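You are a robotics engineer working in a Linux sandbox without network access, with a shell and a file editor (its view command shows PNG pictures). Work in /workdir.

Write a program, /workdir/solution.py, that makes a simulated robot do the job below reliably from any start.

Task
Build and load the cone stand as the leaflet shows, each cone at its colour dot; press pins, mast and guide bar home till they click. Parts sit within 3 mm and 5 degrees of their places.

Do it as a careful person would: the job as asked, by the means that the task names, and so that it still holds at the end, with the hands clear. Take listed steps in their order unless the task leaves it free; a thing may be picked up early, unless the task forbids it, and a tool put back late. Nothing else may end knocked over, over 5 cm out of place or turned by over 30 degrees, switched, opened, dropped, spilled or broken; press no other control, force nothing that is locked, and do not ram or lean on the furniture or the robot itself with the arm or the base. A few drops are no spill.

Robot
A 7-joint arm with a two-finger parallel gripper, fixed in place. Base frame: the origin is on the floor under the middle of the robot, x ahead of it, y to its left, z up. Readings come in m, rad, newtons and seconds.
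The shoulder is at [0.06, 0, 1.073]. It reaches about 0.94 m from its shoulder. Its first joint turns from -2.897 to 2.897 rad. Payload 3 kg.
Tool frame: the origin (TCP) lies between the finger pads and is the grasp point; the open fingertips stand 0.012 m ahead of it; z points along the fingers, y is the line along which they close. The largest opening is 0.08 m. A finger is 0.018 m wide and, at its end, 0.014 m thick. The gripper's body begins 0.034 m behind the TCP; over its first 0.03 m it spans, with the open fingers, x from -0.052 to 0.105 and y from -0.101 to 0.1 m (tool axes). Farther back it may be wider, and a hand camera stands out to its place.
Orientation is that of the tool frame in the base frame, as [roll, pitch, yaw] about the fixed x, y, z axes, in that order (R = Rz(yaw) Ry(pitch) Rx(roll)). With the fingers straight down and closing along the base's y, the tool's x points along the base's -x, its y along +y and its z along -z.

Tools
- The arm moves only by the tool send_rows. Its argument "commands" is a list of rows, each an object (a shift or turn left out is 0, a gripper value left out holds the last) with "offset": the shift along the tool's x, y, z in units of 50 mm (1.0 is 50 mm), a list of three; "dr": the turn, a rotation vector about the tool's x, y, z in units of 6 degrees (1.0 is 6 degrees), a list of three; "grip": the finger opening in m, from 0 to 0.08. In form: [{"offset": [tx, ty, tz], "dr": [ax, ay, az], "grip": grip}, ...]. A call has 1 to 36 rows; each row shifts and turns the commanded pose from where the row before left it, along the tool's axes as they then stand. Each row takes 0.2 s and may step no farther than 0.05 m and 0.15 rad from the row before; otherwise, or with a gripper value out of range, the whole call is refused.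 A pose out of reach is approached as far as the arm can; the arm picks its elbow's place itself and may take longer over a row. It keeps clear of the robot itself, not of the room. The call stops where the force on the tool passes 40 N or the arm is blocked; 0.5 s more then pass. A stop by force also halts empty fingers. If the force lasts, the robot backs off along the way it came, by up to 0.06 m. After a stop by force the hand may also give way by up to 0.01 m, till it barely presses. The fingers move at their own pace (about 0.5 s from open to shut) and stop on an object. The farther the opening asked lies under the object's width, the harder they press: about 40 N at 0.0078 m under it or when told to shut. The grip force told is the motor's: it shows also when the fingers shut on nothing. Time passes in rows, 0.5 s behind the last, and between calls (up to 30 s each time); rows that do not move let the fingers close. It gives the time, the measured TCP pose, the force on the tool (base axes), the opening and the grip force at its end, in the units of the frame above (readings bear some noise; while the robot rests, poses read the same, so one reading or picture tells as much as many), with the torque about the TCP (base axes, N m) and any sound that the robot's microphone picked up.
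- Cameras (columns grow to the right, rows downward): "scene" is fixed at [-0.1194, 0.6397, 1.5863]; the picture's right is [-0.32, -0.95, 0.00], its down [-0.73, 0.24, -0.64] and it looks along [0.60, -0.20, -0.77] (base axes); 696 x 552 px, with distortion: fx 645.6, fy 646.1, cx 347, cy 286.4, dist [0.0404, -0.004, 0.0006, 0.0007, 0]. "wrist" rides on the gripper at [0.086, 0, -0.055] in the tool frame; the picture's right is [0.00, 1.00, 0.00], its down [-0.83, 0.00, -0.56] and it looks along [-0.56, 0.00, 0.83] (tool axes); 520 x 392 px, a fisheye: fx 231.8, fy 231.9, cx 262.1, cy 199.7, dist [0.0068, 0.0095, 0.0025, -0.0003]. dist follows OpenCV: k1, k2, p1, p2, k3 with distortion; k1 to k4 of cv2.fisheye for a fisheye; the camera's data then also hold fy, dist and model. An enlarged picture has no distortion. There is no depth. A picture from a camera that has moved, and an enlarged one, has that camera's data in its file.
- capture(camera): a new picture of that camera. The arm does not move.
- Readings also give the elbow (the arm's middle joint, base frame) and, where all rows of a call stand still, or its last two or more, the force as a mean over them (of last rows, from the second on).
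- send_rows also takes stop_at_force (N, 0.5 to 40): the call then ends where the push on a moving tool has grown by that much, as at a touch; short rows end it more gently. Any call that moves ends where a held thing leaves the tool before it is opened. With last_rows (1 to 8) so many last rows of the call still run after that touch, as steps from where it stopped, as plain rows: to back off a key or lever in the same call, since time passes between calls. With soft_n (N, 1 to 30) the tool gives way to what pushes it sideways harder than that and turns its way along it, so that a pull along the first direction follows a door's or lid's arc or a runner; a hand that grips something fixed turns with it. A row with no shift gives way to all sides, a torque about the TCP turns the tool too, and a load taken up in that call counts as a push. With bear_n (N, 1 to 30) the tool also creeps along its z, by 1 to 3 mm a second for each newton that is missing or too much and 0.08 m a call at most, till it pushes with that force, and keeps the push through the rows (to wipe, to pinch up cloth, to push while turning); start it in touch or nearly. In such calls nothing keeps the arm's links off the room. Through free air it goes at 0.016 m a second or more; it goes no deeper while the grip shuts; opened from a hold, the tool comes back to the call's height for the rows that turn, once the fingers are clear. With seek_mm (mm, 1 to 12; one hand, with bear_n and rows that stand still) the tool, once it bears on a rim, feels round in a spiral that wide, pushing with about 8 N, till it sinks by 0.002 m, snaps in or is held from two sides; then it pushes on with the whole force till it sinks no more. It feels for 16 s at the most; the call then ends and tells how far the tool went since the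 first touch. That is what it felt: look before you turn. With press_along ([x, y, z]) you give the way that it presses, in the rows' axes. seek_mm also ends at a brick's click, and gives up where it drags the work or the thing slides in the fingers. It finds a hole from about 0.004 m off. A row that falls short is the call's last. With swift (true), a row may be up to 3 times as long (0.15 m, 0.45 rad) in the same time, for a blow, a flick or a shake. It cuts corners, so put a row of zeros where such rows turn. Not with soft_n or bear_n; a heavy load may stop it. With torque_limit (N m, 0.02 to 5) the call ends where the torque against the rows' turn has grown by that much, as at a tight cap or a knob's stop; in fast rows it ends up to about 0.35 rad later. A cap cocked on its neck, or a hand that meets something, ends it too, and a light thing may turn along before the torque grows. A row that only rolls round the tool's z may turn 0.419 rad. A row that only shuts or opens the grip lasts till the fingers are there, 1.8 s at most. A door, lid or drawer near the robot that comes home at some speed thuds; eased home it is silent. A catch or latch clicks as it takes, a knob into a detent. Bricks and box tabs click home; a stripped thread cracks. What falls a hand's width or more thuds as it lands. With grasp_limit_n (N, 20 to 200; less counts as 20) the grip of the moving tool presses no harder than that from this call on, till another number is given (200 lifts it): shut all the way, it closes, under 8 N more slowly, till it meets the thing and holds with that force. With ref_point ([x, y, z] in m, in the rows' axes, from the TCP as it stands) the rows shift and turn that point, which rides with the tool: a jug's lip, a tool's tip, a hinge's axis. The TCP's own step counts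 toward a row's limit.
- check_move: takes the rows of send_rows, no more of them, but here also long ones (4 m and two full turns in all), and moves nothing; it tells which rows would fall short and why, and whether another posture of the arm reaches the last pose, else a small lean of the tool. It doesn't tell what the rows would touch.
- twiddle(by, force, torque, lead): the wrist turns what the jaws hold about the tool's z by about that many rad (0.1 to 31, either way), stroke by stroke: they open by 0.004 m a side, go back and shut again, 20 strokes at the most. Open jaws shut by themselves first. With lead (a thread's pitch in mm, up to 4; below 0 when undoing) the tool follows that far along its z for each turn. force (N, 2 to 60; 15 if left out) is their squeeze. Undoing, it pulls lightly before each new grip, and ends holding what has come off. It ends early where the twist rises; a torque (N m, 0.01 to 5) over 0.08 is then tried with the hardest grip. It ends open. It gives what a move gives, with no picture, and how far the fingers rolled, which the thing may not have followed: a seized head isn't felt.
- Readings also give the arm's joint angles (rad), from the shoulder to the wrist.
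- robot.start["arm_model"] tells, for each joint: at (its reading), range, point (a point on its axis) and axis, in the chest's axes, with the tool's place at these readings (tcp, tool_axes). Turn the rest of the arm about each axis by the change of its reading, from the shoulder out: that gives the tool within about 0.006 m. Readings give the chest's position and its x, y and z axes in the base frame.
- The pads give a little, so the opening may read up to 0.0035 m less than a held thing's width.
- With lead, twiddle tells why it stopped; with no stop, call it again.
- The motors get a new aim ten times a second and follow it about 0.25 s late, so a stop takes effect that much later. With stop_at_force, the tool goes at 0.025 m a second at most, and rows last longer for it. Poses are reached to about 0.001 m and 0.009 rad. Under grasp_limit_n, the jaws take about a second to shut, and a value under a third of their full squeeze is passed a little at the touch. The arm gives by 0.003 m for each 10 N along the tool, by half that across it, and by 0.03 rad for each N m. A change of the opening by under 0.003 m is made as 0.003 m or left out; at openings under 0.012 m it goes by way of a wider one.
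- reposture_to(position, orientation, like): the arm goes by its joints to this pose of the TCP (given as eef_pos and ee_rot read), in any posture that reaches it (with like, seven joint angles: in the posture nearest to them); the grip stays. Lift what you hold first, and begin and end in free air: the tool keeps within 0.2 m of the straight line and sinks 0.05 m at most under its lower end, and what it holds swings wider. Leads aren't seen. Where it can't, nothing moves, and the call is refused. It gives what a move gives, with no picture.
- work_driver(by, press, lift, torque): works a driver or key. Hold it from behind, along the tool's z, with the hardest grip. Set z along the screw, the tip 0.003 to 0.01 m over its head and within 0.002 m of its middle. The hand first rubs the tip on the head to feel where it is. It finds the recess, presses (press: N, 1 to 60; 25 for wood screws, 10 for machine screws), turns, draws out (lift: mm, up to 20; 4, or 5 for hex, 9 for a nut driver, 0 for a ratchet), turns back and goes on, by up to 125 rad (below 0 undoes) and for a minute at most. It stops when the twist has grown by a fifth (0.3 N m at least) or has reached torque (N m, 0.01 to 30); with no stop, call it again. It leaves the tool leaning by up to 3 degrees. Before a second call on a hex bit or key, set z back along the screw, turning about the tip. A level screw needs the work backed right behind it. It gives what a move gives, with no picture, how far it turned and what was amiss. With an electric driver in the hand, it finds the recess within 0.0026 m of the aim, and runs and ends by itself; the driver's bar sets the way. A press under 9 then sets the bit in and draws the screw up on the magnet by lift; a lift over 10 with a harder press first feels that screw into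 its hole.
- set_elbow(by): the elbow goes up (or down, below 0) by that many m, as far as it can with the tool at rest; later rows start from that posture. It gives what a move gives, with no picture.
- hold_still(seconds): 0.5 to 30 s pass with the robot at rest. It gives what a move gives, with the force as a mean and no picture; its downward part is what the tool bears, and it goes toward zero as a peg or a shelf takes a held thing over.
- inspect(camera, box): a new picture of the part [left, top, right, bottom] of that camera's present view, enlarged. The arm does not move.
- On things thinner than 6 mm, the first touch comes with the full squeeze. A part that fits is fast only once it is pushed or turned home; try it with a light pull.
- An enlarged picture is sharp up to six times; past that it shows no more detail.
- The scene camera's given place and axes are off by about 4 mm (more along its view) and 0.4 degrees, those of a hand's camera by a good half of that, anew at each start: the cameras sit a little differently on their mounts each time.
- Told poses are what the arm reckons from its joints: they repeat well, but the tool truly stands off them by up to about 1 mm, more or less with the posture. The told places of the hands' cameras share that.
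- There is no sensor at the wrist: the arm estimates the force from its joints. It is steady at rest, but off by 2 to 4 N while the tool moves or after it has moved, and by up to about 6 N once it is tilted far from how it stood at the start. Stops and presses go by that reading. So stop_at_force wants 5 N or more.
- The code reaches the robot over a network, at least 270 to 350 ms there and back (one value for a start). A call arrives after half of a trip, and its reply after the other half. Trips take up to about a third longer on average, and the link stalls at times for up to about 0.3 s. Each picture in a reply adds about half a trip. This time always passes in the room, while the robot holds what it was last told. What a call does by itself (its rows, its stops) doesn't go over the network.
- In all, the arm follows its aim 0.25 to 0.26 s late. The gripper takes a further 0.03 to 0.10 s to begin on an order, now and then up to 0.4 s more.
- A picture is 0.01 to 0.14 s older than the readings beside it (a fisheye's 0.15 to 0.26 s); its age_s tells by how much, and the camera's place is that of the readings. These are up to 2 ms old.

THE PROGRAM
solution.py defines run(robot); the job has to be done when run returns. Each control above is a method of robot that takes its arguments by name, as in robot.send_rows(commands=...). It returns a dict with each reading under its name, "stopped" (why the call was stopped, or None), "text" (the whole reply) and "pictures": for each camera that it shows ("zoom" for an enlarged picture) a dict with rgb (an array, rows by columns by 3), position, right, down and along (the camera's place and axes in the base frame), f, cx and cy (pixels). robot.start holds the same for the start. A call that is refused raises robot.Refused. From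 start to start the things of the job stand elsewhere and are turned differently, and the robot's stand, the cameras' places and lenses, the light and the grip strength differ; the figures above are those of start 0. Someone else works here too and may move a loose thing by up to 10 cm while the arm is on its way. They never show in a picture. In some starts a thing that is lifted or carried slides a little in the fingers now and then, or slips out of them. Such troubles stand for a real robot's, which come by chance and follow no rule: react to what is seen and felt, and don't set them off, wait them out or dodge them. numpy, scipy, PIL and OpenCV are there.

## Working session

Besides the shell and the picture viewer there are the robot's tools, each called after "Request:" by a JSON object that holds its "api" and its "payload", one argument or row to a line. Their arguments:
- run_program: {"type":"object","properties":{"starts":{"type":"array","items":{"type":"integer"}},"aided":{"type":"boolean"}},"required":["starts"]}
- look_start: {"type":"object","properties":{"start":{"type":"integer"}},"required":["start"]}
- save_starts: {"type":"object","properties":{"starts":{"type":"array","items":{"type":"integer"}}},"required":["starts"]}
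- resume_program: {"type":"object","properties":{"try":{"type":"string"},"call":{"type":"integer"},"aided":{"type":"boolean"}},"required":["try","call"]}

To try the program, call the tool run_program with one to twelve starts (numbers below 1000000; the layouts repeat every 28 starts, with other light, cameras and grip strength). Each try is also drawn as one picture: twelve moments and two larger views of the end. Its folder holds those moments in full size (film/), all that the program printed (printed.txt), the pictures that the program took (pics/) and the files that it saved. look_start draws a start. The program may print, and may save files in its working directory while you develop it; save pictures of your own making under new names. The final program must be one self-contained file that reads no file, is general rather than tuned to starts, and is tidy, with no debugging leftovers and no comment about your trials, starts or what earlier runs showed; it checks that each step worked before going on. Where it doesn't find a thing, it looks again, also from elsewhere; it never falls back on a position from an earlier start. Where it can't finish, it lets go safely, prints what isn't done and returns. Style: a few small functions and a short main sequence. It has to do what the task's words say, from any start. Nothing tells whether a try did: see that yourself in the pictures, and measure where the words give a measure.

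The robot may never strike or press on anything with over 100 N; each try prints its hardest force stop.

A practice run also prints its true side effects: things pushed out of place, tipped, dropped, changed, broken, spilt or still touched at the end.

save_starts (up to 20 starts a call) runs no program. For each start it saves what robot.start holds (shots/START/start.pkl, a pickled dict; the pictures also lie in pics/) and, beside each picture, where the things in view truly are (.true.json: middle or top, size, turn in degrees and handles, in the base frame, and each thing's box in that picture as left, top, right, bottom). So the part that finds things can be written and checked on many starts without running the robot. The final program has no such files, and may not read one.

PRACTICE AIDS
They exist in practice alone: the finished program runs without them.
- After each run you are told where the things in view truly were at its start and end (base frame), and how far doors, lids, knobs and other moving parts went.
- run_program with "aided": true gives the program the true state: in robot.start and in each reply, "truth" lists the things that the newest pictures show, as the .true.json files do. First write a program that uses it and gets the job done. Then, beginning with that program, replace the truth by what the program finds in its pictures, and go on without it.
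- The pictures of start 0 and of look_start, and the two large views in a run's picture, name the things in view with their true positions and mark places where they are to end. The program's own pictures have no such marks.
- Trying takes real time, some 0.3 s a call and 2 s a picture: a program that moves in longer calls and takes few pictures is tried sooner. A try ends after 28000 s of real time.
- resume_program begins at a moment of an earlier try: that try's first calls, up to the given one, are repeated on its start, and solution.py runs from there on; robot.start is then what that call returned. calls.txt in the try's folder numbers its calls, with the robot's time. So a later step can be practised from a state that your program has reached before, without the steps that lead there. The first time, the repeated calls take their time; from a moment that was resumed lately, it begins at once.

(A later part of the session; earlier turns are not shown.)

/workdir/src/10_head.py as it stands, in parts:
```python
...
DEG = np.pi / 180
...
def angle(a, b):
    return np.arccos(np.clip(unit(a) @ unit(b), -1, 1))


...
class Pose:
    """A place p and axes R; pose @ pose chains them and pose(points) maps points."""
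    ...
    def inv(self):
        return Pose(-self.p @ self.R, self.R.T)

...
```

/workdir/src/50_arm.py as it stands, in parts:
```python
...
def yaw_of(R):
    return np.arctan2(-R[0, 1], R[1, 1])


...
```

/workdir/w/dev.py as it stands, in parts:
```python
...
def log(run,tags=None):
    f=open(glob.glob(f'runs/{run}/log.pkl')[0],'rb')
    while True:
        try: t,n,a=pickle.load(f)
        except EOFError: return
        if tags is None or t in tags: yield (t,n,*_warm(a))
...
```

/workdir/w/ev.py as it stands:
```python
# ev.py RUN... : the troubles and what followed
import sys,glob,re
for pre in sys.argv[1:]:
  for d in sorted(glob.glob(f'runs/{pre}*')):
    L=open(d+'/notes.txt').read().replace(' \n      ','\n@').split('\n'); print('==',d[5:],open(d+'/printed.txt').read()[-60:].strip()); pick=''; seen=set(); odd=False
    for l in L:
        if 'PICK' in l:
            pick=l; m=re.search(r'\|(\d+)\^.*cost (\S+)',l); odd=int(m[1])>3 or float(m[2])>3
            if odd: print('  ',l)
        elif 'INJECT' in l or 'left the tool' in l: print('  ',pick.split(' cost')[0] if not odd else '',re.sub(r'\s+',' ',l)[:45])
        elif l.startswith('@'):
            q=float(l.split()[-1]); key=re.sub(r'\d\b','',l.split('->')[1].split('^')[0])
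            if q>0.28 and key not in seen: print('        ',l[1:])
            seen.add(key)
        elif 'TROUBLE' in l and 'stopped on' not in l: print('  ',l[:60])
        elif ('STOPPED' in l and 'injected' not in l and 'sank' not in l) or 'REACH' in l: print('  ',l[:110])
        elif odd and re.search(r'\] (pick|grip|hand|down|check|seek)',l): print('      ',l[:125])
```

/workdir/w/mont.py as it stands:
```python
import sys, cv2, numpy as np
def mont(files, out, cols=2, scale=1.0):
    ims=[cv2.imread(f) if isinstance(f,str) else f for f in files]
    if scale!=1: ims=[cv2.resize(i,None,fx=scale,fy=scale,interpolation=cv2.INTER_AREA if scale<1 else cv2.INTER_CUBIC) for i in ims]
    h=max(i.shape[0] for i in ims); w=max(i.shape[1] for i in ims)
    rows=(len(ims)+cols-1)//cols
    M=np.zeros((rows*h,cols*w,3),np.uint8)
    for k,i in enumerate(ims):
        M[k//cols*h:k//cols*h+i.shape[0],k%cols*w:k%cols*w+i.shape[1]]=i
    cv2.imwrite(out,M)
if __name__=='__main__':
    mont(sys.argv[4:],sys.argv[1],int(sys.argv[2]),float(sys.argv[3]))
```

Request:
{"api": "run_program", "payload": {
  "starts": [33,38,39,40,29,57],
  "aided": true
}}

```text
start 33: the program ran to its end; ended at 547 s after 307 calls; force stops 0; side effects: none; picture: runs/019_start33/film.png
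truly, at the start (base frame, m): felt pad middle [0.703, 0.449, 0.76], turned -45.0 degrees; cone holder middle [0.486, 0.353, 0.769], turned 55.0 degrees; overlock cone middle [0.15, 0.636, 0.804], turned 92.0 degrees; felt pad middle [0.769, 0.384, 0.76], turned -45.0 degrees; cone holder middle [0.682, 0.526, 0.769], turned -67.0 degrees; overlock cone middle [0.332, 0.743, 0.804], turned -45.0 degrees; felt pad middle [0.64, 0.385, 0.76], turned -45.0 degrees; cone holder middle [0.565, 0.312, 0.769], turned -171.0 degrees; overlock cone middle [0.257, 0.684, 0.804], turned -46.0 degrees; felt pad middle [0.705, 0.32, 0.76], turned -45.0 degrees; cone holder middle [0.415, 0.404, 0.769], turned 82.0 degrees; overlock cone middle [0.225, 0.766, 0.804], turned -52.0 degrees; spool pin middle [0.279, 0.548, 0.791], turned -45.0 degrees; spool pin middle [0.315, 0.513, 0.791], turned -45.0 degrees; spool pin middle [0.35, 0.477, 0.791], turned -45.0 degrees; spool pin middle [0.385, 0.442, 0.791], turned -45.0 degrees
truly, at the end (base frame, m): felt pad middle [0.704, 0.449, 0.76], turned -45.0 degrees; cone holder middle [0.486, 0.353, 0.769], turned 55.0 degrees; overlock cone middle [0.15, 0.636, 0.804], turned 92.0 degrees; felt pad middle [0.769, 0.384, 0.76], turned -45.0 degrees; cone holder middle [0.682, 0.526, 0.769], turned -67.0 degrees; overlock cone middle [0.332, 0.743, 0.804], turned -45.0 degrees; felt pad middle [0.64, 0.386, 0.76], turned -45.0 degrees; cone holder middle [0.624, 0.261, 0.769], turned -166.0 degrees; overlock cone middle [0.257, 0.684, 0.804], turned -46.0 degrees; felt pad middle [0.705, 0.321, 0.76], turned -45.0 degrees; cone holder middle [0.415, 0.404, 0.769], turned 82.0 degrees; overlock cone middle [0.225, 0.766, 0.804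], turned -52.0 degrees; spool pin middle [0.474, 0.497, 0.798], turned -75.0 degrees; spool pin middle [0.58, 0.223, 0.753], turned 52.0 degrees; spool pin middle [0.419, 0.552, 0.798], turned -40.0 degrees; spool pin middle [0.364, 0.607, 0.798], turned -38.0 degrees
Stopped (pin: the arm was stopped on its way). Not fitted: pin, felt pad, felt pad, felt pad, felt pad, holder, holder, holder, holder, purple cone, yellow cone, teal cone, red cone, mast, guide bar

start 38: the program ran to its end; ended at 871 s after 484 calls; force stops 0; side effects: stand cone teal on the floor; picture: runs/019_start38/film.png
truly, at the start (base frame, m): felt pad middle [0.703, 0.449, 0.76], turned -45.0 degrees; cone holder middle [0.413, 0.413, 0.769], turned -114.0 degrees; overlock cone middle [0.2, 0.791, 0.804], turned 71.0 degrees; felt pad middle [0.769, 0.384, 0.76], turned -45.0 degrees; cone holder middle [0.521, 0.33, 0.769], turned -54.0 degrees; overlock cone middle [0.332, 0.743, 0.804], turned -45.0 degrees; felt pad middle [0.64, 0.385, 0.76], turned -45.0 degrees; cone holder middle [0.595, 0.313, 0.769], turned -60.0 degrees; overlock cone middle [0.159, 0.631, 0.804], turned 32.0 degrees; felt pad middle [0.705, 0.32, 0.76], turned -45.0 degrees; cone holder middle [0.616, 0.203, 0.769], turned -93.0 degrees; overlock cone middle [0.301, 0.832, 0.804], turned -16.0 degrees; spool pin middle [0.279, 0.548, 0.791], turned -45.0 degrees; spool pin middle [0.315, 0.513, 0.791], turned -45.0 degrees; spool pin middle [0.35, 0.477, 0.791], turned -45.0 degrees; spool pin middle [0.385, 0.442, 0.791], turned -45.0 degrees
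truly, at the end (base frame, m): felt pad middle [0.529, 0.442, 0.775], turned -140.0 degrees; cone holder middle [0.364, 0.607, 0.799], turned -88.0 degrees; overlock cone middle [0.2, 0.791, 0.804], turned 71.0 degrees; felt pad middle [0.473, 0.496, 0.775], turned 126.0 degrees; cone holder middle [0.474, 0.497, 0.799], turned -15.0 degrees; overlock cone middle [0.332, 0.743, 0.804], turned -45.0 degrees; felt pad middle [0.419, 0.552, 0.775], turned -3.0 degrees; cone holder middle [0.529, 0.441, 0.799], turned -47.0 degrees; overlock cone middle [0.116, 0.589, 0.79], turned 17.0 degrees; felt pad middle [0.363, 0.607, 0.775], turned 1.0 degrees; cone holder middle [0.419, 0.551, 0.799], turned -70.0 degrees; overlock cone middle [0.301, 0.832, 0.804], turned -16.0 degrees; spool pin middle [0.364, 0.607, 0.798], turned -51.0 degrees; spool pin middle [0.474, 0.496, 0.798], turned -60.0 degrees; spool pin middle [0.529, 0.441, 0.798], turned -54.0 degrees; spool pin middle [0.419, 0.551, 0.798], turned -45.0 degrees
Stopped (purple cone: the arm was stopped on its way). Not fitted: purple cone, yellow cone, teal cone, red cone, mast, guide bar

start 39: the program ran to its end; ended at 1089 s after 573 calls; force stops 0; side effects: none; picture: runs/019_start39/film.png
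truly, at the start (base frame, m): felt pad middle [0.597, 0.414, 0.76], turned -45.0 degrees; cone holder middle [0.353, 0.333, 0.769], turned -103.0 degrees; overlock cone middle [0.04, 0.718, 0.804], turned -145.0 degrees; felt pad middle [0.662, 0.349, 0.76], turned -45.0 degrees; cone holder middle [0.403, 0.304, 0.769], turned -45.0 degrees; overlock cone middle [0.252, 0.721, 0.804], turned 98.0 degrees; felt pad middle [0.534, 0.35, 0.76], turned -45.0 degrees; cone holder middle [0.445, 0.241, 0.769], turned -45.0 degrees; overlock cone middle [0.116, 0.594, 0.804], turned -103.0 degrees; felt pad middle [0.599, 0.285, 0.76], turned -45.0 degrees; cone holder middle [0.509, 0.164, 0.769], turned -22.0 degrees; overlock cone middle [0.094, 0.791, 0.804], turned 144.0 degrees; spool pin middle [0.173, 0.513, 0.791], turned -45.0 degrees; spool pin middle [0.209, 0.477, 0.791], turned -45.0 degrees; spool pin middle [0.244, 0.442, 0.791], turned -45.0 degrees; spool pin middle [0.279, 0.407, 0.791], turned -45.0 degrees
truly, at the end (base frame, m): felt pad middle [0.597, 0.414, 0.76], turned -45.0 degrees; cone holder middle [0.353, 0.333, 0.769], turned -103.0 degrees; overlock cone middle [0.04, 0.718, 0.804], turned -145.0 degrees; felt pad middle [0.662, 0.349, 0.76], turned -45.0 degrees; cone holder middle [0.403, 0.304, 0.769], turned -45.0 degrees; overlock cone middle [0.252, 0.721, 0.804], turned 98.0 degrees; felt pad middle [0.534, 0.35, 0.76], turned -45.0 degrees; cone holder middle [0.445, 0.241, 0.769], turned -45.0 degrees; overlock cone middle [0.116, 0.594, 0.804], turned -103.0 degrees; felt pad middle [0.599, 0.285, 0.76], turned -45.0 degrees; cone holder middle [0.509, 0.164, 0.769], turned -22.0 degrees; overlock cone middle [0.094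, 0.791, 0.804], turned 144.0 degrees; spool pin middle [0.257, 0.571, 0.798], turned -46.0 degrees; spool pin middle [0.552, 0.235, 0.753], turned 45.0 degrees; spool pin middle [0.313, 0.517, 0.799], turned -73.0 degrees; spool pin middle [0.41, 0.447, 0.775], turned 119.0 degrees
Stopped (pin: the arm was stopped on its way; there is no room to set it down). Not fitted: pin, pin, felt pad, felt pad, felt pad, felt pad, holder, holder, holder, holder, purple cone, yellow cone, teal cone, red cone, mast, guide bar

start 40: the program ran to its end; ended at 1509 s after 794 calls; force stops 1, the hardest at 40 N; side effects: none; picture: runs/019_start40/film.png
truly, at the start (base frame, m): felt pad middle [0.739, 0.414, 0.76], turned -45.0 degrees; cone holder middle [0.468, 0.369, 0.769], turned -122.0 degrees; overlock cone middle [0.189, 0.716, 0.804], turned 134.0 degrees; felt pad middle [0.804, 0.349, 0.76], turned -45.0 degrees; cone holder middle [0.609, 0.225, 0.769], turned 75.0 degrees; overlock cone middle [0.351, 0.663, 0.804], turned 14.0 degrees; felt pad middle [0.675, 0.35, 0.76], turned -45.0 degrees; cone holder middle [0.643, 0.289, 0.769], turned -2.0 degrees; overlock cone middle [0.263, 0.569, 0.804], turned -168.0 degrees; felt pad middle [0.74, 0.285, 0.76], turned -45.0 degrees; cone holder middle [0.676, 0.185, 0.769], turned 80.0 degrees; overlock cone middle [0.367, 0.772, 0.804], turned 113.0 degrees; spool pin middle [0.315, 0.513, 0.791], turned -45.0 degrees; spool pin middle [0.35, 0.477, 0.791], turned -45.0 degrees; spool pin middle [0.385, 0.442, 0.791], turned -45.0 degrees; spool pin middle [0.421, 0.407, 0.791], turned -45.0 degrees
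truly, at the end (base frame, m): felt pad middle [0.739, 0.414, 0.76], turned -45.0 degrees; cone holder middle [0.468, 0.369, 0.769], turned -122.0 degrees; overlock cone middle [0.189, 0.716, 0.804], turned 134.0 degrees; felt pad middle [0.804, 0.349, 0.76], turned -45.0 degrees; cone holder middle [0.609, 0.225, 0.769], turned 75.0 degrees; felt pad middle [0.399, 0.571, 0.783], turned 170.0 degrees; cone holder middle [0.643, 0.289, 0.769], turned -2.0 degrees; overlock cone middle [0.504, 0.298, 0.804], turned 159.0 degrees; felt pad middle [0.287, 0.579, 0.753], turned 176.0 degrees; cone holder middle [0.676, 0.185, 0.769], turned 80.0 degrees; overlock cone middle [0.367, 0.772, 0.804], turned 113.0 degrees; spool pin middle [0.509, 0.461, 0.798], turned 120.0 degrees; spool pin middle [0.564, 0.406, 0.799], turned -14.0 degrees; spool pin middle [0.436, 0.547, 0.775], turned 38.0 degrees; spool pin middle [0.357, 0.579, 0.775], turned 86.0 degrees; guide mast middle [0.689, 0.463, 0.854], turned -45.0 degrees
Stopped (felt pad: it does not sit right; the arm was stopped on its way). Not fitted: felt pad, felt pad, felt pad, felt pad, holder, holder, holder, holder, purple cone, yellow cone, teal cone, red cone, mast, guide bar

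start 29: the program ran to its end; ended at 1253 s after 744 calls; force stops 1, the hardest at 95 N; side effects: none; picture: runs/019_start29/film.png
truly, at the start (base frame, m): felt pad middle [0.739, 0.414, 0.76], turned -45.0 degrees; cone holder middle [0.453, 0.374, 0.769], turned -165.0 degrees; overlock cone middle [0.215, 0.735, 0.804], turned -110.0 degrees; felt pad middle [0.804, 0.349, 0.76], turned -45.0 degrees; cone holder middle [0.511, 0.332, 0.769], turned -148.0 degrees; overlock cone middle [0.366, 0.73, 0.804], turned 131.0 degrees; felt pad middle [0.675, 0.35, 0.76], turned -45.0 degrees; cone holder middle [0.632, 0.277, 0.769], turned 80.0 degrees; overlock cone middle [0.318, 0.663, 0.804], turned -136.0 degrees; felt pad middle [0.74, 0.285, 0.76], turned -45.0 degrees; cone holder middle [0.654, 0.155, 0.769], turned 75.0 degrees; overlock cone middle [0.344, 0.854, 0.804], turned -123.0 degrees; spool pin middle [0.315, 0.513, 0.791], turned -45.0 degrees; spool pin middle [0.35, 0.477, 0.791], turned -45.0 degrees; spool pin middle [0.385, 0.442, 0.791], turned -45.0 degrees; spool pin middle [0.421, 0.407, 0.791], turned -45.0 degrees
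truly, at the end (base frame, m): felt pad middle [0.741, 0.411, 0.76], turned -46.0 degrees; cone holder middle [0.456, 0.367, 0.769], turned -166.0 degrees; overlock cone middle [0.219, 0.734, 0.804], turned -111.0 degrees; felt pad middle [0.806, 0.346, 0.76], turned -46.0 degrees; cone holder middle [0.514, 0.324, 0.769], turned -150.0 degrees; overlock cone middle [0.371, 0.726, 0.804], turned 129.0 degrees; felt pad middle [0.374, 0.648, 0.753], turned 25.0 degrees; cone holder middle [0.635, 0.265, 0.769], turned 77.0 degrees; overlock cone middle [0.322, 0.661, 0.804], turned -137.0 degrees; felt pad middle [0.344, 0.582, 0.768], turned 18.0 degrees; cone holder middle [0.654, 0.142, 0.769], turned 74.0 degrees; overlock cone middle [0.349, 0.851, 0.804], turned -125.0 degrees; spool pin middle [0.567, 0.398, 0.798], turned -69.0 degrees; spool pin middle [0.513, 0.454, 0.798], turned -61.0 degrees; spool pin middle [0.458, 0.51, 0.798], turned 56.0 degrees; spool pin middle [0.404, 0.566, 0.797], turned -40.0 degrees
Stopped (felt pad: it is not where it was put; it does not go in; the fingers shut on nothing; the arm was stopped on its way). Not fitted: felt pad, felt pad, felt pad, felt pad, holder, holder, holder, holder, purple cone, yellow cone, teal cone, red cone, mast, guide bar

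start 57: the program ran to its end; ended at 1258 s after 629 calls; force stops 0; side effects: none; picture: runs/019_start57/film.png
truly, at the start (base frame, m): felt pad middle [0.739, 0.414, 0.76], turned -45.0 degrees; cone holder middle [0.453, 0.374, 0.769], turned -165.0 degrees; overlock cone middle [0.215, 0.735, 0.804], turned -110.0 degrees; felt pad middle [0.804, 0.349, 0.76], turned -45.0 degrees; cone holder middle [0.511, 0.332, 0.769], turned -148.0 degrees; overlock cone middle [0.366, 0.73, 0.804], turned 131.0 degrees; felt pad middle [0.675, 0.35, 0.76], turned -45.0 degrees; cone holder middle [0.632, 0.277, 0.769], turned 80.0 degrees; overlock cone middle [0.318, 0.663, 0.804], turned -136.0 degrees; felt pad middle [0.74, 0.285, 0.76], turned -45.0 degrees; cone holder middle [0.654, 0.155, 0.769], turned 75.0 degrees; overlock cone middle [0.344, 0.854, 0.804], turned -123.0 degrees; spool pin middle [0.315, 0.513, 0.791], turned -45.0 degrees; spool pin middle [0.35, 0.477, 0.791], turned -45.0 degrees; spool pin middle [0.385, 0.442, 0.791], turned -45.0 degrees; spool pin middle [0.421, 0.407, 0.791], turned -45.0 degrees
truly, at the end (base frame, m): felt pad middle [0.454, 0.517, 0.775], turned 49.0 degrees; overlock cone middle [0.4, 0.573, 0.834], turned -128.0 degrees; felt pad middle [0.565, 0.406, 0.775], turned 9.0 degrees; overlock cone middle [0.456, 0.518, 0.834], turned 156.0 degrees; felt pad middle [0.509, 0.462, 0.775], turned -164.0 degrees; overlock cone middle [0.51, 0.463, 0.834], turned -164.0 degrees; felt pad middle [0.399, 0.572, 0.775], turned 11.0 degrees; overlock cone middle [0.565, 0.408, 0.834], turned -62.0 degrees; guide mast middle [0.523, 0.53, 0.86], turned -45.0 degrees; thread guide bar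 middle [0.579, 0.613, 0.767], turned 140.0 degrees; cone stand base middle [0.493, 0.5, 0.765], turned -45.0 degrees; cone stand kit board middle [0.491, 0.499, 0.757], turned -45.0 degrees; cone stand leaflet middle [0.69, 0.727, 0.873], turned -44.0 degrees
Stopped (guide bar: it is not in sight and within reach). Not fitted: guide bar
```

```bash
cd /workdir; python3 w/ev.py 019_start33 019_start38 019_start39 | cut -c1-150 | awk '!/^   \[[0-9]+\]   STOPPED/ || 1' | head -150
```

```text
== 019_start33 ple cone, yellow cone, teal cone, red cone, mast, guide bar
   [72] PICK pin(-85,-101,20|0^-148) [77] INJECT 6 of 12
         pin(62,-34,1|84^-108) -> pin(61,-35,4|90^-105) 0.69
   [128] PICK pin(61,-35,4|90^-105) cost 6.87 rise 4 75 30
       [130] pick q 0.58 [-0.2 -1.4 -0.3] 0.3587
   [130] PICK pin(61,-36,4|90^75) cost 5.78 rise 9 75 0
       [132] pick q 0.60 [ 0.3  1.8 -0.3] 0.5042
       [135] grip 0.0068 37.2 [-0.2  0.1 -2.9]
       [137] hand q 0.58 0.58 [-2.1  0.2  1. ] [-2.1  0.2  1.2] [ 1.4 -0.6 -0.1] 0.0068 36.7
       [142] check q 0.53 [-0.7  7.2 -1.1] [57.3 -1.4  0.6]
   [142] PICK pin(269,-114,-18|90^-1) cost 5.37 rise 13 -1 50
       [144] pick q 0.52 [-0.2  0.3 -0. ] 0.2005
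       [147] grip 0.0068 36.9 [-0.2 -0.3 -3.2]
    [147] INJECT 2 of 36
         pin(269,-114,-18|90^-1) -> pin(269,-115,-21|89^180) 0.51
         pin(269,-113,-25|75^-178) -> pin(268,-114,-18|90^-1) 0.49
         pin(296,-112,-48|66^-175) -> pin(269,-115,-20|92^-3) 0.53
         hold(315,-60,-12|0^0) -> hold(312,-60,-2|0^112) 0.65
   [242] PICK pin(269,-114,-18|90^178) cost 1.89 rise 10 178 0
       [244] pick q 0.39 [ 1.1 -1.4 -0.5] 4.1348
   [244] PICK pin(270,-115,-18|90^-3) cost 4.22 rise 10 -3 0
       [246] pick q 0.41 [-1.4  1.7 -0.3] 1.4454
       [249] grip 0.0065 37.0 [-0.2 -0.2 -2.6]
    [249] INJECT 4 of 8
         pin(330,-120,-18|90^0) -> pin(314,-120,-21|87^178) 0.45
         pin(315,-120,-24|76^-179) -> pin(314,-120,-21|92^-1) 0.45
   [300] PICK pin(314,-120,-18|90^-2) cost 5.36 rise 13 -2 50
       [303] pick q 0.49 [-0.7  1.1 -1.1] 1.9729
       [306] grip 0.0065 37.1 [ 0.2 -0.2 -2.9]
    [306] INJECT 7 of 36
== 019_start38 ple cone, yellow cone, teal cone, red cone, mast, guide bar
   [141] TROUBLE it does not sit right
         felt(38,-1,3|0^-0) -> felt(39,-0,4|0^-0) 0.80
   [251] PICK guid(-29,135,-9|0^-0) [257] INJECT 8 of 36
         guid(1,113,-1|2^158) -> guid(2,117,-10|0^159) 0.59
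   [308] PICK guid(2,117,-9|0^159) [314] INJECT 7 of 36
   [365] PICK guid(0,116,-9|0^159) [371] INJECT 11 of 36
         guid(54,89,-2|8^-37) -> guid(54,88,-9|13^-35) 0.30
         guid(28,112,-9|14^-41) -> guid(41,105,-13|35^-35) 0.29
         guid(51,99,-16|3^140) -> guid(46,106,-19|134^144) 0.29
   [478] PICK teal(-278,-127,33|0^48) [483] INJECT 3 of 18
== 019_start39 ple cone, yellow cone, teal cone, red cone, mast, guide bar
   [37] PICK pin(-35,-102,21|0^159) [42] INJECT 7 of 9
         pin(-39,0,27|0^180) -> pin(-41,1,38|2^129) 0.78
   [93] PICK pin(-41,1,38|2^129) [98] INJECT 6 of 7
         pin(-26,1,1|158^3) -> pin(-40,-0,-1|0^129) 0.31
   [168] PICK pin(-85,-102,21|0^99) [173] INJECT 6 of 11
         pin(39,0,27|0^180) -> pin(41,1,3|92^-138) 0.62
   [226] PICK pin(41,1,4|90^-138) cost 2.71 rise 11 -138 10
       [228] pick q 0.50 [-0.6  0.7 -0.1] 1.4908
   [228] PICK pin(40,2,4|90^41) cost 8.18 rise 13 -139 30
       [230] pick q 0.68 [ 0.4  0.5 -0. ] 0.2492
       [233] grip 0.0066 31.0 [ 0.3 -0.2 -2.2]
       [236] hand q 0.73 0.73 [ 0.2 -0.5 -0.1] [ 0.2 -0.4 -0.1] [-0.3  0.  -0. ] 0.0066 31.0
       [238] down 1.9 of 0.0 [ 0.5 -0.2] [0.7, 0.5, -4.8] False 0 60
       [241] check q 0.72 [ 0.  -0.5  1.1] [-0.3  0.4 57.3]
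   [241] PICK pin(39,-0,29|1^128) [246] INJECT 5 of 6
         pin(40,56,-2|66^-92) -> pin(39,55,-2|65^-91) 0.68
   [299] PICK pin(39,55,-1|65^-91) cost 2.33 rise 4 -91 15
       [301] pick q 0.44 [-0.7  1.  -0.2] 1.0043
   [301] PICK pin(38,56,-1|116^89) cost 4.49 rise 6 89 16
       [304] pick q 0.48 [ 1.2 -0.9 -0.5] 1.207
       [307] grip 0.007 31.1 [-0.2  0.4 -0.6]
       [309] hand q 0.68 0.68 [-1.5 -0.5  1.4] [-1.5 -0.5  1.5] [-0.8 -0.5  0. ] 0.007 31.0
       [314] check q 0.48 [-1.3 -0.3 -0.5] [57.3  0.1  0.3]
   [314] PICK pin(16,-101,20|0^-144) [321] INJECT 5 of 9
         pin(81,20,-0|89^-111) -> pin(82,18,3|92^-106) 0.64
         pin(328,-37,-23|90^179) -> pin(328,-29,-19|91^179) 0.59
   [374] PICK pin(82,18,4|90^-106) cost 7.99 rise 13 74 30
       [376] pick q 0.59 [ 1.   3.4 -1.1] 0.9436
   [376] PICK pin(83,21,4|90^73) cost 3.55 rise 10 -107 10
       [380] pick q 0.65 [-2.  -2.8 -0.5] 0.2501
       [383] grip 0.007 30.5 [ 0.  -0.1 -2.6]
   [383] TROUBLE there is no room to set it down
         pin(83,21,4|90^73) -> pin(82,19,3|89^73) 0.63
   [440] PICK pin(82,19,4|90^73) cost 3.56 rise 11 -107 10
       [442] pick q 0.64 [-0.4  0.4 -0.1] 0.4259
       [445] grip 0.0066 30.8 [ 0.4  0.1 -2.1]
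   [445] TROUBLE there is no room to set it down
   [502] PICK pin(82,18,4|90^74) cost 3.57 rise 11 -106 10
       [504] pick q 0.65 [-1.1  0.7 -0.3] 0.7483
       [507] grip 0.0066 31.0 [ 0.   0.2 -2.5]
   [507] TROUBLE there is no room to set it down
   [564] PICK pin(80,19,4|90^74) cost 3.55 rise 10 -106 10
       [566] pick q 0.69 [-0.7  1.1 -0. ] 0.8507
       [569] grip 0.0066 30.8 [ 0.1  0.2 -2.5]
   [569] TROUBLE there is no room to set it down
```

```bash
cd /workdir; python3 w/ev.py 019_start40 019_start29 | cut -c1-150 | head -190
```

```text
== 019_start40 ple cone, yellow cone, teal cone, red cone, mast, guide bar
   [18] PICK pin(-84,-102,20|0^-172) [23] INJECT 2 of 9
         pin(-66,-160,-23|74^92) -> pin(-68,-159,-22|77^92) 0.55
   [74] PICK pin(15,-101,21|1^-65) [79] INJECT 10 of 11
         pin(-117,-0,27|0^0) -> pin(-118,3,38|4^98) 0.77
         pin(-117,4,37|175^16) -> pin(-118,3,38|176^-83) 0.58
   [130] PICK pin(-118,3,38|4^98) cost 1.62 rise 0 98 4
       [132] pick q 0.75 [-0.3 -0.1  0.3] 1.1226
       [135] grip 0.0079 35.3 [-0.2  0.1  0.6]
       [137] hand q 0.74 0.74 [ 0.6  0.2 -0.2] [ 1.  -0.1 -0.2] [0.2 0.3 0. ] 0.0079 35.0
       [140] down 3.6 of 0.0 [ 0.1 -0.1] [0.1, 0.5, 0.4] False 105 1
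       [147] check q 0.73 [-1.   0.7  1. ] [ 0.3  0.  57.3]
   [163] PICK pin(-134,-102,21|0^178) [168] INJECT 8 of 12
         pin(99,-22,1|94^37) -> pin(94,-22,4|90^41) 0.54
   [219] PICK pin(94,-22,4|90^41) cost 7.89 rise 13 -139 40
       [221] pick q 0.58 [ 0.5  0.2 -0.2] 0.3754
       [224] grip 0.0067 34.9 [ 0.6  0.6 -1.7]
       [227] hand q 0.78 0.78 [-0.3  0.1  1.1] [ 0.  -0.4  1.4] [ 0.9  0.6 -0. ] 0.0067 33.9
       [232] seek None
       [232] down 11.0 of 0.0 [-3.  -0.6] [-0.8, 3.3, 5.2] False 0 49
       [235] check q 0.18 [-0.3  4.3 -0.1] [ 1.1 -0.7 57.3]
   [235] TROUBLE it is not where it was put
         pin(-0,-4,20|62^-173) -> pin(4,-0,16|69^-180) 0.58
   [285] PICK pin(4,-0,18|69^-180) cost 2.38 rise 6 0 21
       [288] pick q 0.27 [-1.2 -0.1 -0.4] 1.0104
       [291] grip 0.0068 34.7 [-0.2 -0.4 -0.2]
       [295] hand q 0.19 0.29 [-0.1  0.2 14. ] [ 45.7  -0.1 -56.9] [ -0.2 -66.6   0.1] 0.007 35.5
   [295] TROUBLE there is no room to set it down
         pin(4,-0,18|69^-180) -> pin(1,1,8|83^-180) 0.58
         pin(-75,3,-1|103^163) -> pin(-74,6,5|89^-8) 0.57
         pin(-36,-5,-1|86^175) -> pin(-75,5,2|93^-7) 0.58
   [349] PICK pin(1,1,9|83^-180) cost 3.71 rise 6 0 7
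       [352] pick q 0.54 [-0.9 -0.8 -0.3] 0.2096
       [355] grip 0.0068 34.0 [-0.5 -0.1  0.1]
       [357] hand q 0.59 0.59 [-0.5  0.1  0.8] [-0.5  0.2  0.2] [-0.9 -0.8 -0. ] 0.0068 35.0
       [362] check q 0.45 [-0.5 -0.1 -0.2] [  0.4 -57.3  -0. ]
   [362] PICK pin(-68,-159,-19|77^92) cost 4.39 rise 7 92 37
       [364] pick q 0.23 [-3.  -1.3 -0.4] 0.9565
   [364] PICK pin(180,-90,-18|90^-90) cost 7.57 rise 13 90 30
       [366] pick q 0.69 [ 0.1 -1.3  0.3] 0.1024
       [369] grip 0.0065 35.0 [-0.2 -0.6 -1.7]
       [371] hand q 0.73 0.73 [0.3 0.2 0.1] [-0.1  0.4 -0.6] [-0.2 -0.6  0. ] 0.0065 34.8
       [376] down 3.7 of 0.0 [ 1.5 -0.2] [-1.1, 1.4, -6.5] False 0 61
       [379] check q 0.72 [-0.   0.5  1. ] [-0.1  0.  57.3]
   [398] PICK pin(-71,-161,-19|103^-89) cost 1.97 rise 9 91 3
       [400] pick q 0.51 [ 2.9 -1.2 -0.6] 1.8496
       [403] grip 0.0065 34.9 [ 0.1  0.1 -2.5]
       [407] hand q 0.52 0.53 [-2.8  0.2  3.1] [-2.5  0.2  1.3] [ 0.  -1.5  0. ] 0.0065 34.9
   [409]   STOPPED stopped in row 2: the force on the tool passed its limit at 40 N (the readings are from after 
       [412] check q 0.54 [-0.2 -0.8  0.2] [  0.1 -57.3  -0.1]
   [412] PICK pin(210,-91,-18|90^-90) cost 7.50 rise 13 90 30
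       [414] pick q 0.69 [-0.1 -0.5  0.1] 0.0612
       [417] grip 0.0067 34.8 [-0.2 -0.5 -2.1]
       [419] hand q 0.73 0.73 [ 0.3  0.2 -0.1] [ 0.3  0.1 -0. ] [0.1 0.  0. ] 0.0067 35.2
       [424] down 1.8 of 0.0 [-1.   0.4] [0.0, 0.6, -5.7] False 0 60
       [427] check q 0.71 [-0.3  0.3  0.2] [-0.6 -0.2 57.3]
   [456] TROUBLE it does not sit right
         felt(-118,-0,9|12^-0) -> felt(-117,0,10|12^-0) 0.70
   [520] PICK felt(-117,0,9|12^-101) cost 4.79 rise 8 -131 50
       [523] pick q 0.61 [ 0.1 -0.7  0. ] 0.2328
       [526] grip 0.0488 6.8 [-0.  -1.3  1.2]
    [527] STOPPED stopped in row 3: the held thin
         felt(-405,-240,-18|0^0) -> felt(-425,-248,-38|152^-17) 0.29
   [572] PICK felt(-118,0,9|11^-122) cost 4.01 rise 6 -136 51
       [574] pick q 0.62 [ 0.1 -0.6  0.3] 0.4547
       [577] grip 0.0481 4.1 [-1.2 -0.6  0.3]
       [580] hand q 0.59 0.59 [-0.7 -0.6  1.3] [-2.1  0.8 -0.2] [-4.4 -8.  -3.6] 0.0477 2.4
       [582] hand q 0.60 0.60 [ 0.1 -0.1 -0.1] [ 0.1 -0.  -0.1] [-0.2 -0.1 -0.3] 0.0477 2.8
       [584] down 37.4 of 37.4 [-0.3  0.6] [-2.7, 1.6, -0.9] False 30 49
       [587] check q 0.50 [ 0.5 -0.6  4.1] [-1.8  4.7 57.1]
   [587] TROUBLE it does not sit right
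   [625] PICK felt(-118,1,10|13^-144) cost 3.57 rise 2 -144 53
       [627] pick q 0.58 [-0.  -0.7  0.4] 0.6034
       [630] grip 0.0479 4.1 [ 0.2 -0.2 -0.4]
    [630] INJECT 11 of 36
         felt(-205,-70,-28|0^0) -> felt(-202,-74,-18|0^0) 0.74
   [675] PICK felt(236,39,-11|0^161) [680] STOPPED stopped in row 3: the held thin
   [688] TROUBLE it does not sit right
   [728] PICK felt(-118,0,10|12^-97) cost 4.59 rise 8 -127 51
       [730] pick q 0.60 [ 0.3 -0.8 -0.2] 0.6923
       [733] grip 0.0479 7.6 [-1.  -1.3  0.7]
    [734] STOPPED stopped in row 3: the held thin
         felt(-118,0,10|12^-97) -> felt(-118,0,9|12^-96) 0.71
   [779] PICK felt(-118,0,9|12^-133) cost 3.80 rise 3 -133 52
       [781] pick q 0.61 [ 0.  -0.5  0. ] 0.4522
       [784] grip 0.0482 5.5 [-0.7 -0.1  0.5]
       [787] hand q 0.58 0.58 [-0.1  0.3  0.7] [-1.1  0.  -0.2] [ 1.  -6.2  0.8] 0.0477 3.2
       [789] hand q 0.59 0.59 [-0.1 -0.1  0.1] [-0.1  0.   0. ] [-0.2 -0.4 -0.2] 0.0477 2.7
       [791] down 42.8 of 42.9 [ 0.5 -0.1] [-3.5, 2.9, 1.8] False 30 47
       [794] check q 0.53 [ 1.4 -0.8  5.9] [-2.1 -3.3 57.2]
   [794] TROUBLE it does not sit right
== 019_start29 ple cone, yellow cone, teal cone, red cone, mast, guide bar
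   [37] PICK pin(-35,-102,21|0^139) [42] INJECT 5 of 9
         pin(-34,28,2|95^89) -> pin(-36,25,3|88^89) 0.55
   [93] PICK pin(-36,25,4|90^89) cost 8.81 rise 13 -91 30
       [95] pick q 0.69 [0.4 0.5 0.4] 0.1791
       [98] grip 0.0065 30.0 [-0.4  0.8 -2.2]
       [101] hand q 0.71 0.71 [ 0.7  0.  -0.7] [ 0.7  0.2 -0.7] [-0.4 -0.   0. ] 0.0065 30.1
       [103] down 4.9 of 0.0 [-0.8  0.2] [-0.3, 1.2, -0.2] False 0 60
       [106] check q 0.71 [ 0.  -0.2  1.6] [-1.1  0.2 57.3]
   [163] PICK felt(328,39,-11|0^108) [168] STOPPED stopped in row 4: the held thin
   [169]   STOPPED stopped in row 4: the force on the tool passed its limit at 95 N (the readings are from after 
   [163] PICK felt(328,39,-11|0^108) [189] STOPPED stopped in row 1: the held thin
   [192] TROUBLE it is not where it was put
         hold(359,-114,-2|0^94) -> hold(367,-123,-2|1^-82) 0.48
         hold(132,-90,-2|0^60) -> hold(139,-94,-2|0^-84) 0.73
         hold(257,-43,-2|0^-179) -> hold(266,-50,-2|0^142) 0.73
         felt(-150,-20,-18|0^0) -> felt(-163,-31,-2|34^23) 0.63
   [314] PICK felt(236,39,-11|0^113) [319] STOPPED stopped in row 3: the held thin
   [337] TROUBLE it does not go in
         felt(236,39,-11|0^113) -> felt(240,34,-7|21^113) 0.71
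   [385] PICK felt(240,34,-9|21^-64) cost 0.87 rise 0 116 11
       [387] pick q 0.70 [-0.1 -0.1  1.9] 0.244
    [390] STOPPED stopped in row 4: the held thin
    [391] STOPPED stopped in row 2: the held thin
       [391] grip 0.0468 1.0 [ 0.2 -0.1  0. ]
   [391] TROUBLE the fingers shut on nothing
         hold(62,-101,-2|0^114) -> hold(68,-104,-2|0^179) 0.78
         hold(560,245,20|0^0) -> hold(565,240,28|30^90) 0.34
         hold(15,240,-2|0^0) -> hold(7,239,3|52^-20) 0.29
         hold(20,245,-5|90^50) -> hold(2,243,7|33^91) 0.38
   [477] PICK felt(240,34,-9|20^-64) cost 0.87 rise 0 116 10
       [479] pick q 0.70 [ 0.2 -0.   2. ] 0.3668
    [482] STOPPED stopped in row 4: the held thin
       [483] grip 0.0456 3.6 [-0.4  0.3 -0. ]
       [485] hand q 0.69 0.69 [-0.1  0.1 -0.1] [-0.1  0.1 -0.1] [-0.2 -0.1 -0. ] 0.0456 3.4
       [490] down 68.3 of 31.0 [ 0.2 -1.2] [-0.3, -0.4, -1.7] False 120 9
       [492] hand q 0.66 0.66 [ 0.1  0.3 -1.8] [ 0.4 -0.4 -1.8] [4.5 1.6 0.8] 0.0459 4.3
       [494] down 68.5 of 31.2 [ 0.5 -1.4] [-1.0, -1.4, -0.5] False 120 8
       [496] hand q 0.57 0.57 [ 0.2  0.2 -2. ] [ 0.4 -0.4 -2.1] [5.1 1.9 0.8] 0.0459 3.9
       [498] down 67.1 of 33.0 [-0.4 -1. ] [0.1, 0.0, 0.7] False -149 11
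   [498] TROUBLE it does not go in
   [546] PICK felt(241,32,-8|23^-64) cost 1.11 rise 0 116 3
       [548] pick q 0.71 [ 0.2 -0.   0.5] 0.4344
    [551] STOPPED stopped in row 3: the held thin
       [552] grip 0.0453 4.3 [0.1 0.1 0.6]
       [554] hand q 0.63 0.63 [-0.3  0.1 -0.2] [-0.3  0.1 -0.2] [-0.2  0.1 -0.1] 0.0453 4.1
       [556] down 67.4 of 35.0 [ 0.6 -1.6] [0.8, 0.6, -0.4] False 120 18
       [558] hand q 0.64 0.64 [ 0.4  0.1 -1.3] [ 0.7 -0.1 -1.2] [1.7 2.2 0.6] 0.0453 3.6
       [563] down 67.4 of 35.4 [0.3 0.3] [1.1, 0.5, 2.3] False 120 16
       [565] hand q 0.59 0.59 [ 0.1  0.1 -0.6] [ 0.2 -0.1 -0.6] [1.6 0.4 0.5] 0.0453 3.4
       [570] down 66.0 of 32.5 [ 0.5 -0.5] [1.8, -1.2, 0.8] False 165 16
   [570] TROUBLE it does not go in
         felt(241,32,-8|23^-64) -> felt(242,28,-9|22^-65) 0.73
   [618] PICK felt(242,28,-8|22^-79) cost 0.87 rise 0 101 12
       [620] pick q 0.72 [ 0.2 -0.2  0.3] 0.1594
    [623] STOPPED stopped in row 2: the held thin
       [624] grip 0.0456 6.1 [-0.7  1.   0.7]
    [624] INJECT 2 of 18
   [669] PICK felt(240,28,-8|22^-79) cost 0.88 rise 0 101 12
       [671] pick q 0.71 [ 0.3 -0.1  0.3] 0.5177
       [674] grip 0.048 3.7 [ 0.2 -0.2  0.3]
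       [676] hand q 0.71 0.71 [-0.4  0.   0.4] [-0.4  0.1  0.4] [-0.5 -0.3 -0.1] 0.048 3.9
       [681] down 66.6 of 30.7 [ 0.6 -0.2] [1.7, -0.9, -0.8] False 120 9
    [682] STOPPED stopped in row 1: the held thin
         felt(-117,2,4|1^-0) -> felt(-129,-5,27|112^-32) 0.65
   [720] PICK felt(-129,-5,27|68^-139) cost 4.07 rise 0 -145 30
       [722] pick q 0.65 [ 0.2  0.  -1. ] 0.104
       [725] grip 0.0477 3.3 [ 0.2  0.3 -0.1]
       [727] hand q 0.60 0.60 [ 3.8 -0.5  5. ] [ 3.3 -0.5  5.4] [ 0.1 -3.7 -0.1] 0.0477 2.1
       [730] down 58.6 of 39.9 [ 0.7 -0.8] [0.0, -0.6, -0.8] False -150 36
       [734] hand q 0.38 0.49 [3.8 0.7 9.5] [4.9 1.8 8.5] [-3.3  5.5  2.4] 0.0477 3.1
       [736] hand q 0.57 0.57 [3.9 1.  4.1] [4.7 3.1 3. ] [-3.5  3.1  3.1] 0.0477 2.3
       [741] down 43.8 of 28.8 [ 0.4 -0.4] [1.4, -1.0, -0.1] False -150 46
       [744] check q 0.06 [ 1.9 -0.3 -0.6] [-0.3  0.4 57.3]
   [744] TROUBLE it is not where it was put
```

```bash
cd /workdir; sed -n '/^\[144\]/,/^\[193\]/p' runs/019_start29/notes.txt | cut -c1-330 | head -40; sed -n 166,176p runs/019_start29/calls.txt | cut -c1-300; cat > w/q.py <<'E'
exec(open('w/dev.py').read())
run=sys.argv[1]; a,b=map(int,sys.argv[2:4]); base=next(log(run,['survey']))[3]
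for t,n,name,q,p,r,w,f,ti in log(run,['q']):
    if a<=n<=b:
        P=base.inv@Pose(p,Rotation.from_euler('xyz',r).as_matrix()); print(n,name[:5],f't{ti:.1f}',np.round(P.p*1e3,1),f'yaw{yaw_of(P.R)/DEG:.0f} tilt{angle(P.axis,-Z)/DEG:.1f} w{w*1e3:.1f} f{f}',np.round(q,2))
E
python3 w/q.py 019_start29 163 175
```

```text
[144] check q 0.74 [0.2 2.6 0.1] [ 0.  -1.4 57.3]
[144] PICK pin(-134,-102,20|0^-171) cost 0.80 rise 0 114 0
[146] pick q 0.72 [-1.2  1.5  0.4] 1.5053
[149] grip 0.0077 29.9 [-0.2 -0.1  0.3]
[151] hand q 0.75 0.75 [ 2.   0.1 -1.1] [ 2.7 -0.1 -1.1] [0.2 0.6 0. ] 0.0077 30.2
[156] down 3.9 of 0.0 [0.2 0.2] [-1.1, -2.8, -1.9] False 90 1
[157] press [ 0.6 -0.1  4.1] [-2.1, -3.5, 4.0] False
[158] press [0.6 0.  4.1] [-2.0, -3.8, 8.8] False
[159]   HEARD snap
[159] press [0.2 0.8 0.4] [-1.9, -3.3, 7.7] True
[163] check q 0.75 [-0.   0.9  0.4] [ 0.3  0.3 57.3]
[163] PICK felt(328,39,-11|0^108) cost 0.68 rise 0 63 0
[165] pick q 0.71 [-0.9  0.   0.3] 0.1348
[168]   STOPPED stopped in row 4: the held thing left the tool; the commanded pose is now the measured one
[169]   STOPPED stopped in row 4: the force on the tool passed its limit at 95 N (the readings are from after the stop); the commanded pose is now the measured one
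[169] grip 0.048 4.2 [0.7 0.4 1.1]
[171] hand q 0.68 0.68 [-0.1  0.9 -1.3] [-0.9 -0.5 -1.5] [ 8.1 -4.1 -0. ] 0.0474 3.2
[173] hand q 0.64 0.64 [-0.3 -0.   0.2] [-0.3  0.   0.2] [-0.3 -0.2 -0. ] 0.0474 2.9
[178] down 66.7 of 31.7 [ 0.7 -1.4] [-1.0, -1.0, -0.3] False 45 10
[182] hand q 0.31 0.37 [ 1.3 -0.3 -1.3] [-3.9 -0.  -3.5] [ -2.3 -37.6   0.6] 0.0474 2.4
[184] hand q 0.51 0.51 [ 0.8 -0.4 -0.9] [ 0.9 -0.3 -0.8] [-0.1  1.3 -0.1] 0.0474 2.5
[189]   STOPPED stopped in row 1: the held thing left the tool; the commanded pose is now the measured one
[189] down 53.6 of 43.5 [-0.  -0.9] [-0.8, -0.5, 0.1] False -164 41
[192] check q 0.06 [-2.9  3.5  0.1] [ 0.1 -0.2 57.3]
[192] TROUBLE it is not where it was put
[314] found 
      felt(328,39,-11|0^108) -> felt(325,51,-19|167^85) 0.19 
      felt(-117,2,4|1^-0) -> felt(-109,-12,6|88^-89) 0.20 
      hold(359,-114,-2|0^94) -> hold(367,-123,-2|1^-82) 0.48 
      hold(132,-90,-2|0^60) -> hold(139,-94,-2|0^-84) 0.73 
      hold(257,-43,-2|0^-179) -> hold(266,-50,-2|0^142) 0.73 
      felt(-150,-20,-18|0^0) -> felt(-163,-31,-2|34^23) 0.63 
      felt(-390,-230,-18|0^0) -> felt(-408,-240,-14|27^-21) 0.28 
      felt(-175,-15,-18|0^0) -> felt(-163,-31,-3|34^62) 0.61 
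      hold(370,-125,-12|0^0) -> hold(367,-123,-2|0^-100) 0.48 
      hold(140,-95,-12|0^0) -> hold(139,-94,-2|0^-14) 0.74 
      hold(270,-50,-12|0^0) -> hold(266,-50,-2|0^176) 0.72 
      hold(560,245,20|0^0) -> hold(570,243,33|20^1) 0.26 
      hold(360,-125,-5|90^-170) -> hold(367,-123,-2|0^-67) 0.46 
      hold(145,-95,-5|90^10) -> hold(139,-94,-2|0^100) 0.73 
166 302.0 s send_rows
167 304.4 s send_rows
168 305.8 s send_rows
169 308.1 s send_rows
170 313.3 s send_rows
171 313.7 s inspect
172 318.6 s send_rows
173 319.0 s inspect
174 320.6 s send_rows
175 321.9 s send_rows
176 323.2 s send_rows
164 send_ t300.0 [328.2  37.4  24.9] yaw63 tilt0.1 w80.0 f0.0 [ 0.64  0.99 -0.34  1.32  0.36  0.9  -0.09]
166 send_ t302.0 [327.1  38.   23.9] yaw63 tilt0.1 w80.0 f0.0 [ 0.64  0.99 -0.34  1.32  0.36  0.9  -0.09]
167 send_ t304.4 [326.6  38.2  -6.2] yaw63 tilt0.1 w80.0 f0.1 [ 0.65  1.05 -0.35  1.29  0.4   0.87 -0.1 ]
168 send_ t305.8 [326.6  38.4  -5.8] yaw63 tilt0.1 w45.3 f5.3 [ 0.65  1.05 -0.35  1.29  0.4   0.87 -0.1 ]
169 send_ t308.1 [327.2  38.4  -5. ] yaw62 tilt0.2 w48.0 f4.2 [ 0.65  1.05 -0.35  1.29  0.4   0.87 -0.09]
170 send_ t313.3 [-122.6    0.1  100.6] yaw120 tilt1.5 w47.4 f3.2 [ 1.18  0.59 -0.15  1.77  0.13  0.76 -0.35]
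172 send_ t318.6 [-116.2   -1.2   98.4] yaw45 tilt9.4 w47.4 f2.9 [ 1.3   0.59 -0.3   1.83  0.47  0.69  0.69]
174 send_ t320.6 [-116.4   -1.    86.7] yaw45 tilt9.5 w47.4 f3.3 [ 1.29  0.61 -0.29  1.83  0.48  0.68  0.69]
175 send_ t321.9 [-116.4   -1.    86.7] yaw45 tilt9.5 w47.4 f3.1 [ 1.28  0.61 -0.29  1.83  0.48  0.68  0.68]
```

```bash
cd /workdir; grep -h "grip 0.04" runs/01[4679]*/notes.txt | awk '{print $3,$4}' | tr '\n' ';' | cut -c1-1500; echo; cat > solution.py <<'E'
def run(robot):
    def show(r):
        print(r["time_s"], r["eef_pos"], r["gripper_width"], r["gripper_force"], r["ft_force"], r["stopped"], r.get("heard"))
    show(robot.start)
    for opening in (0.062, 0.058, 0.055, 0.052, 0.049, 0.046, 0.043):
        show(robot.send_rows(commands=[{"grip": opening}, {}, {}]))
        robot.inspect(camera="wrist", box=[190, 60, 340, 210])
E
```

```text
0.0473 2.5;0.0478 3.0;0.0476 3.2;0.0476 3.0;0.0444 38.2;0.0458 37.8;0.0455 38.3;0.0455 37.3;0.0476 3.5;0.0476 3.7;0.0476 3.7;0.0476 3.5;0.0452 35.8;0.0435 36.5;0.0452 35.9;0.0452 36.2;0.0452 3.2;0.0456 3.7;0.0473 2.9;0.0459 3.6;0.0479 2.9;0.0448 36.7;0.0445 36.9;0.0434 36.7;0.0448 36.8;0.048 2.8;0.0476 3.1;0.0476 2.7;0.048 3.0;0.0452 37.9;0.0437 38.2;0.0456 37.8;0.0437 37.7;0.0475 2.9;0.0479 3.1;0.0479 3.4;0.0479 3.7;0.0446 35.3;0.0452 35.3;0.0449 35.2;0.0442 34.9;0.0479 2.7;0.0475 2.6;0.0478 3.3;0.0478 3.5;0.0479 3.7;0.0442 29.0;0.0437 29.1;0.0445 28.9;0.045 29.1;0.0455 34.8;0.0477 3.8;0.0478 3.2;0.0478 4.0;0.0478 3.9;0.0477 3.4;0.0445 35.9;0.0438 35.4;0.044 36.3;0.0445 35.9;0.0454 36.6;0.048 4.2;0.0459 4.0;0.0468 1.0;0.0456 3.6;0.0453 4.3;0.0456 6.1;0.048 3.7;0.0477 3.3;0.0477 4.1;0.048 5.3;0.0475 3.0;0.0479 3.8;0.0456 42.1;0.0477 3.2;0.0455 34.9;0.0455 35.1;0.0488 6.8;0.0481 4.1;0.0479 4.1;0.0479 3.7;0.0479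 7.6;0.0482 5.5;0.0477 3.7;0.0479 4.2;0.0479 3.6;0.0477 2.7;0.0483 3.7;0.0445 36.3;0.0447 36.2;0.0445 36.8;0.0458 37.0;
```

Request:
{"api": "resume_program", "payload": {
  "try": "019_start29",
  "call": 167,
  "aided": true
}}

```text
start 29: the program ran to its end; ended at 318 s after 14 calls; force stops 0; side effects: stand pad is still touched; picture: runs/020_start29/film.png
truly, at the start (base frame, m): felt pad middle [0.739, 0.414, 0.76], turned -45.0 degrees; cone holder middle [0.453, 0.374, 0.769], turned -165.0 degrees; overlock cone middle [0.215, 0.735, 0.804], turned -110.0 degrees; felt pad middle [0.804, 0.349, 0.76], turned -45.0 degrees; cone holder middle [0.511, 0.332, 0.769], turned -148.0 degrees; overlock cone middle [0.366, 0.73, 0.804], turned 131.0 degrees; felt pad middle [0.675, 0.35, 0.76], turned -45.0 degrees; cone holder middle [0.632, 0.277, 0.769], turned 80.0 degrees; overlock cone middle [0.318, 0.663, 0.804], turned -136.0 degrees; felt pad middle [0.74, 0.285, 0.76], turned -45.0 degrees; cone holder middle [0.654, 0.155, 0.769], turned 75.0 degrees; overlock cone middle [0.344, 0.854, 0.804], turned -123.0 degrees; spool pin middle [0.315, 0.513, 0.791], turned -45.0 degrees; spool pin middle [0.35, 0.477, 0.791], turned -45.0 degrees; spool pin middle [0.385, 0.442, 0.791], turned -45.0 degrees; spool pin middle [0.421, 0.407, 0.791], turned -45.0 degrees
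truly, at the end (base frame, m): felt pad middle [0.739, 0.414, 0.76], turned -45.0 degrees; cone holder middle [0.453, 0.374, 0.769], turned -165.0 degrees; overlock cone middle [0.215, 0.735, 0.804], turned -110.0 degrees; felt pad middle [0.804, 0.349, 0.76], turned -45.0 degrees; cone holder middle [0.511, 0.332, 0.769], turned -148.0 degrees; overlock cone middle [0.366, 0.73, 0.804], turned 131.0 degrees; felt pad middle [0.675, 0.35, 0.76], turned -45.0 degrees; cone holder middle [0.632, 0.277, 0.769], turned 80.0 degrees; overlock cone middle [0.318, 0.663, 0.804], turned -136.0 degrees; felt pad middle [0.74, 0.285, 0.76], turned -43.0 degrees; cone holder middle [0.654, 0.155, 0.769], turned 75.0 degrees; spool pin middle [0.565, 0.407, 0.798], turned -68.0 degrees; spool pin middle [0.509, 0.461, 0.798], turned -60.0 degrees; spool pin middle [0.454, 0.516, 0.798], turned 56.0 degrees; spool pin middle [0.399, 0.572, 0.798], turned -39.0 degrees; guide mast middle [0.689, 0.463, 0.854], turned -45.0 degrees
304.4 [0.7405, 0.2854, 0.7651] 0.08 0.1 [-1.6, -1.2, 1.4] None None
306.0 [0.7405, 0.2855, 0.7652] 0.062 0.0 [-1.7, -1.2, 1.3] None None
308.0 [0.7405, 0.2855, 0.7652] 0.058 0.0 [-1.7, -1.1, 1.4] None None
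310.1 [0.7405, 0.2855, 0.7652] 0.0552 0.1 [-1.9, -1.1, 1.2] None None
311.7 [0.7405, 0.2855, 0.7654] 0.0508 2.0 [-1.6, -1.1, 1.8] stopped in row 3: the held thing left the tool; the commanded pose is now the measured one None
313.7 [0.7406, 0.2856, 0.7656] 0.0487 3.0 [-1.7, -1.0, 1.7] stopped in row 3: the held thing left the tool; the commanded pose is now the measured one None
315.6 [0.7406, 0.2854, 0.7657] 0.044 3.2 [-1.7, -1.1, 1.3] stopped in row 3: the held thing left the tool; the commanded pose is now the measured one None
317.6 [0.7407, 0.2855, 0.7661] 0.04 3.5 [-1.8, -1.0, 1.4] stopped in row 3: the held thing left the tool; the commanded pose is now the measured one None
```

```bash
cd /workdir; ls runs/020_start29/pics | head -20; python3 w/mont.py w/a.png 4 0.6 runs/020_start29/pics/*zoom*.png
```

```text
202_zoom.json
202_zoom.png
204_zoom.json
204_zoom.png
206_zoom.json
206_zoom.png
208_zoom.json
208_zoom.png
210_zoom.json
210_zoom.png
212_zoom.json
212_zoom.png
214_zoom.json
214_zoom.png
```

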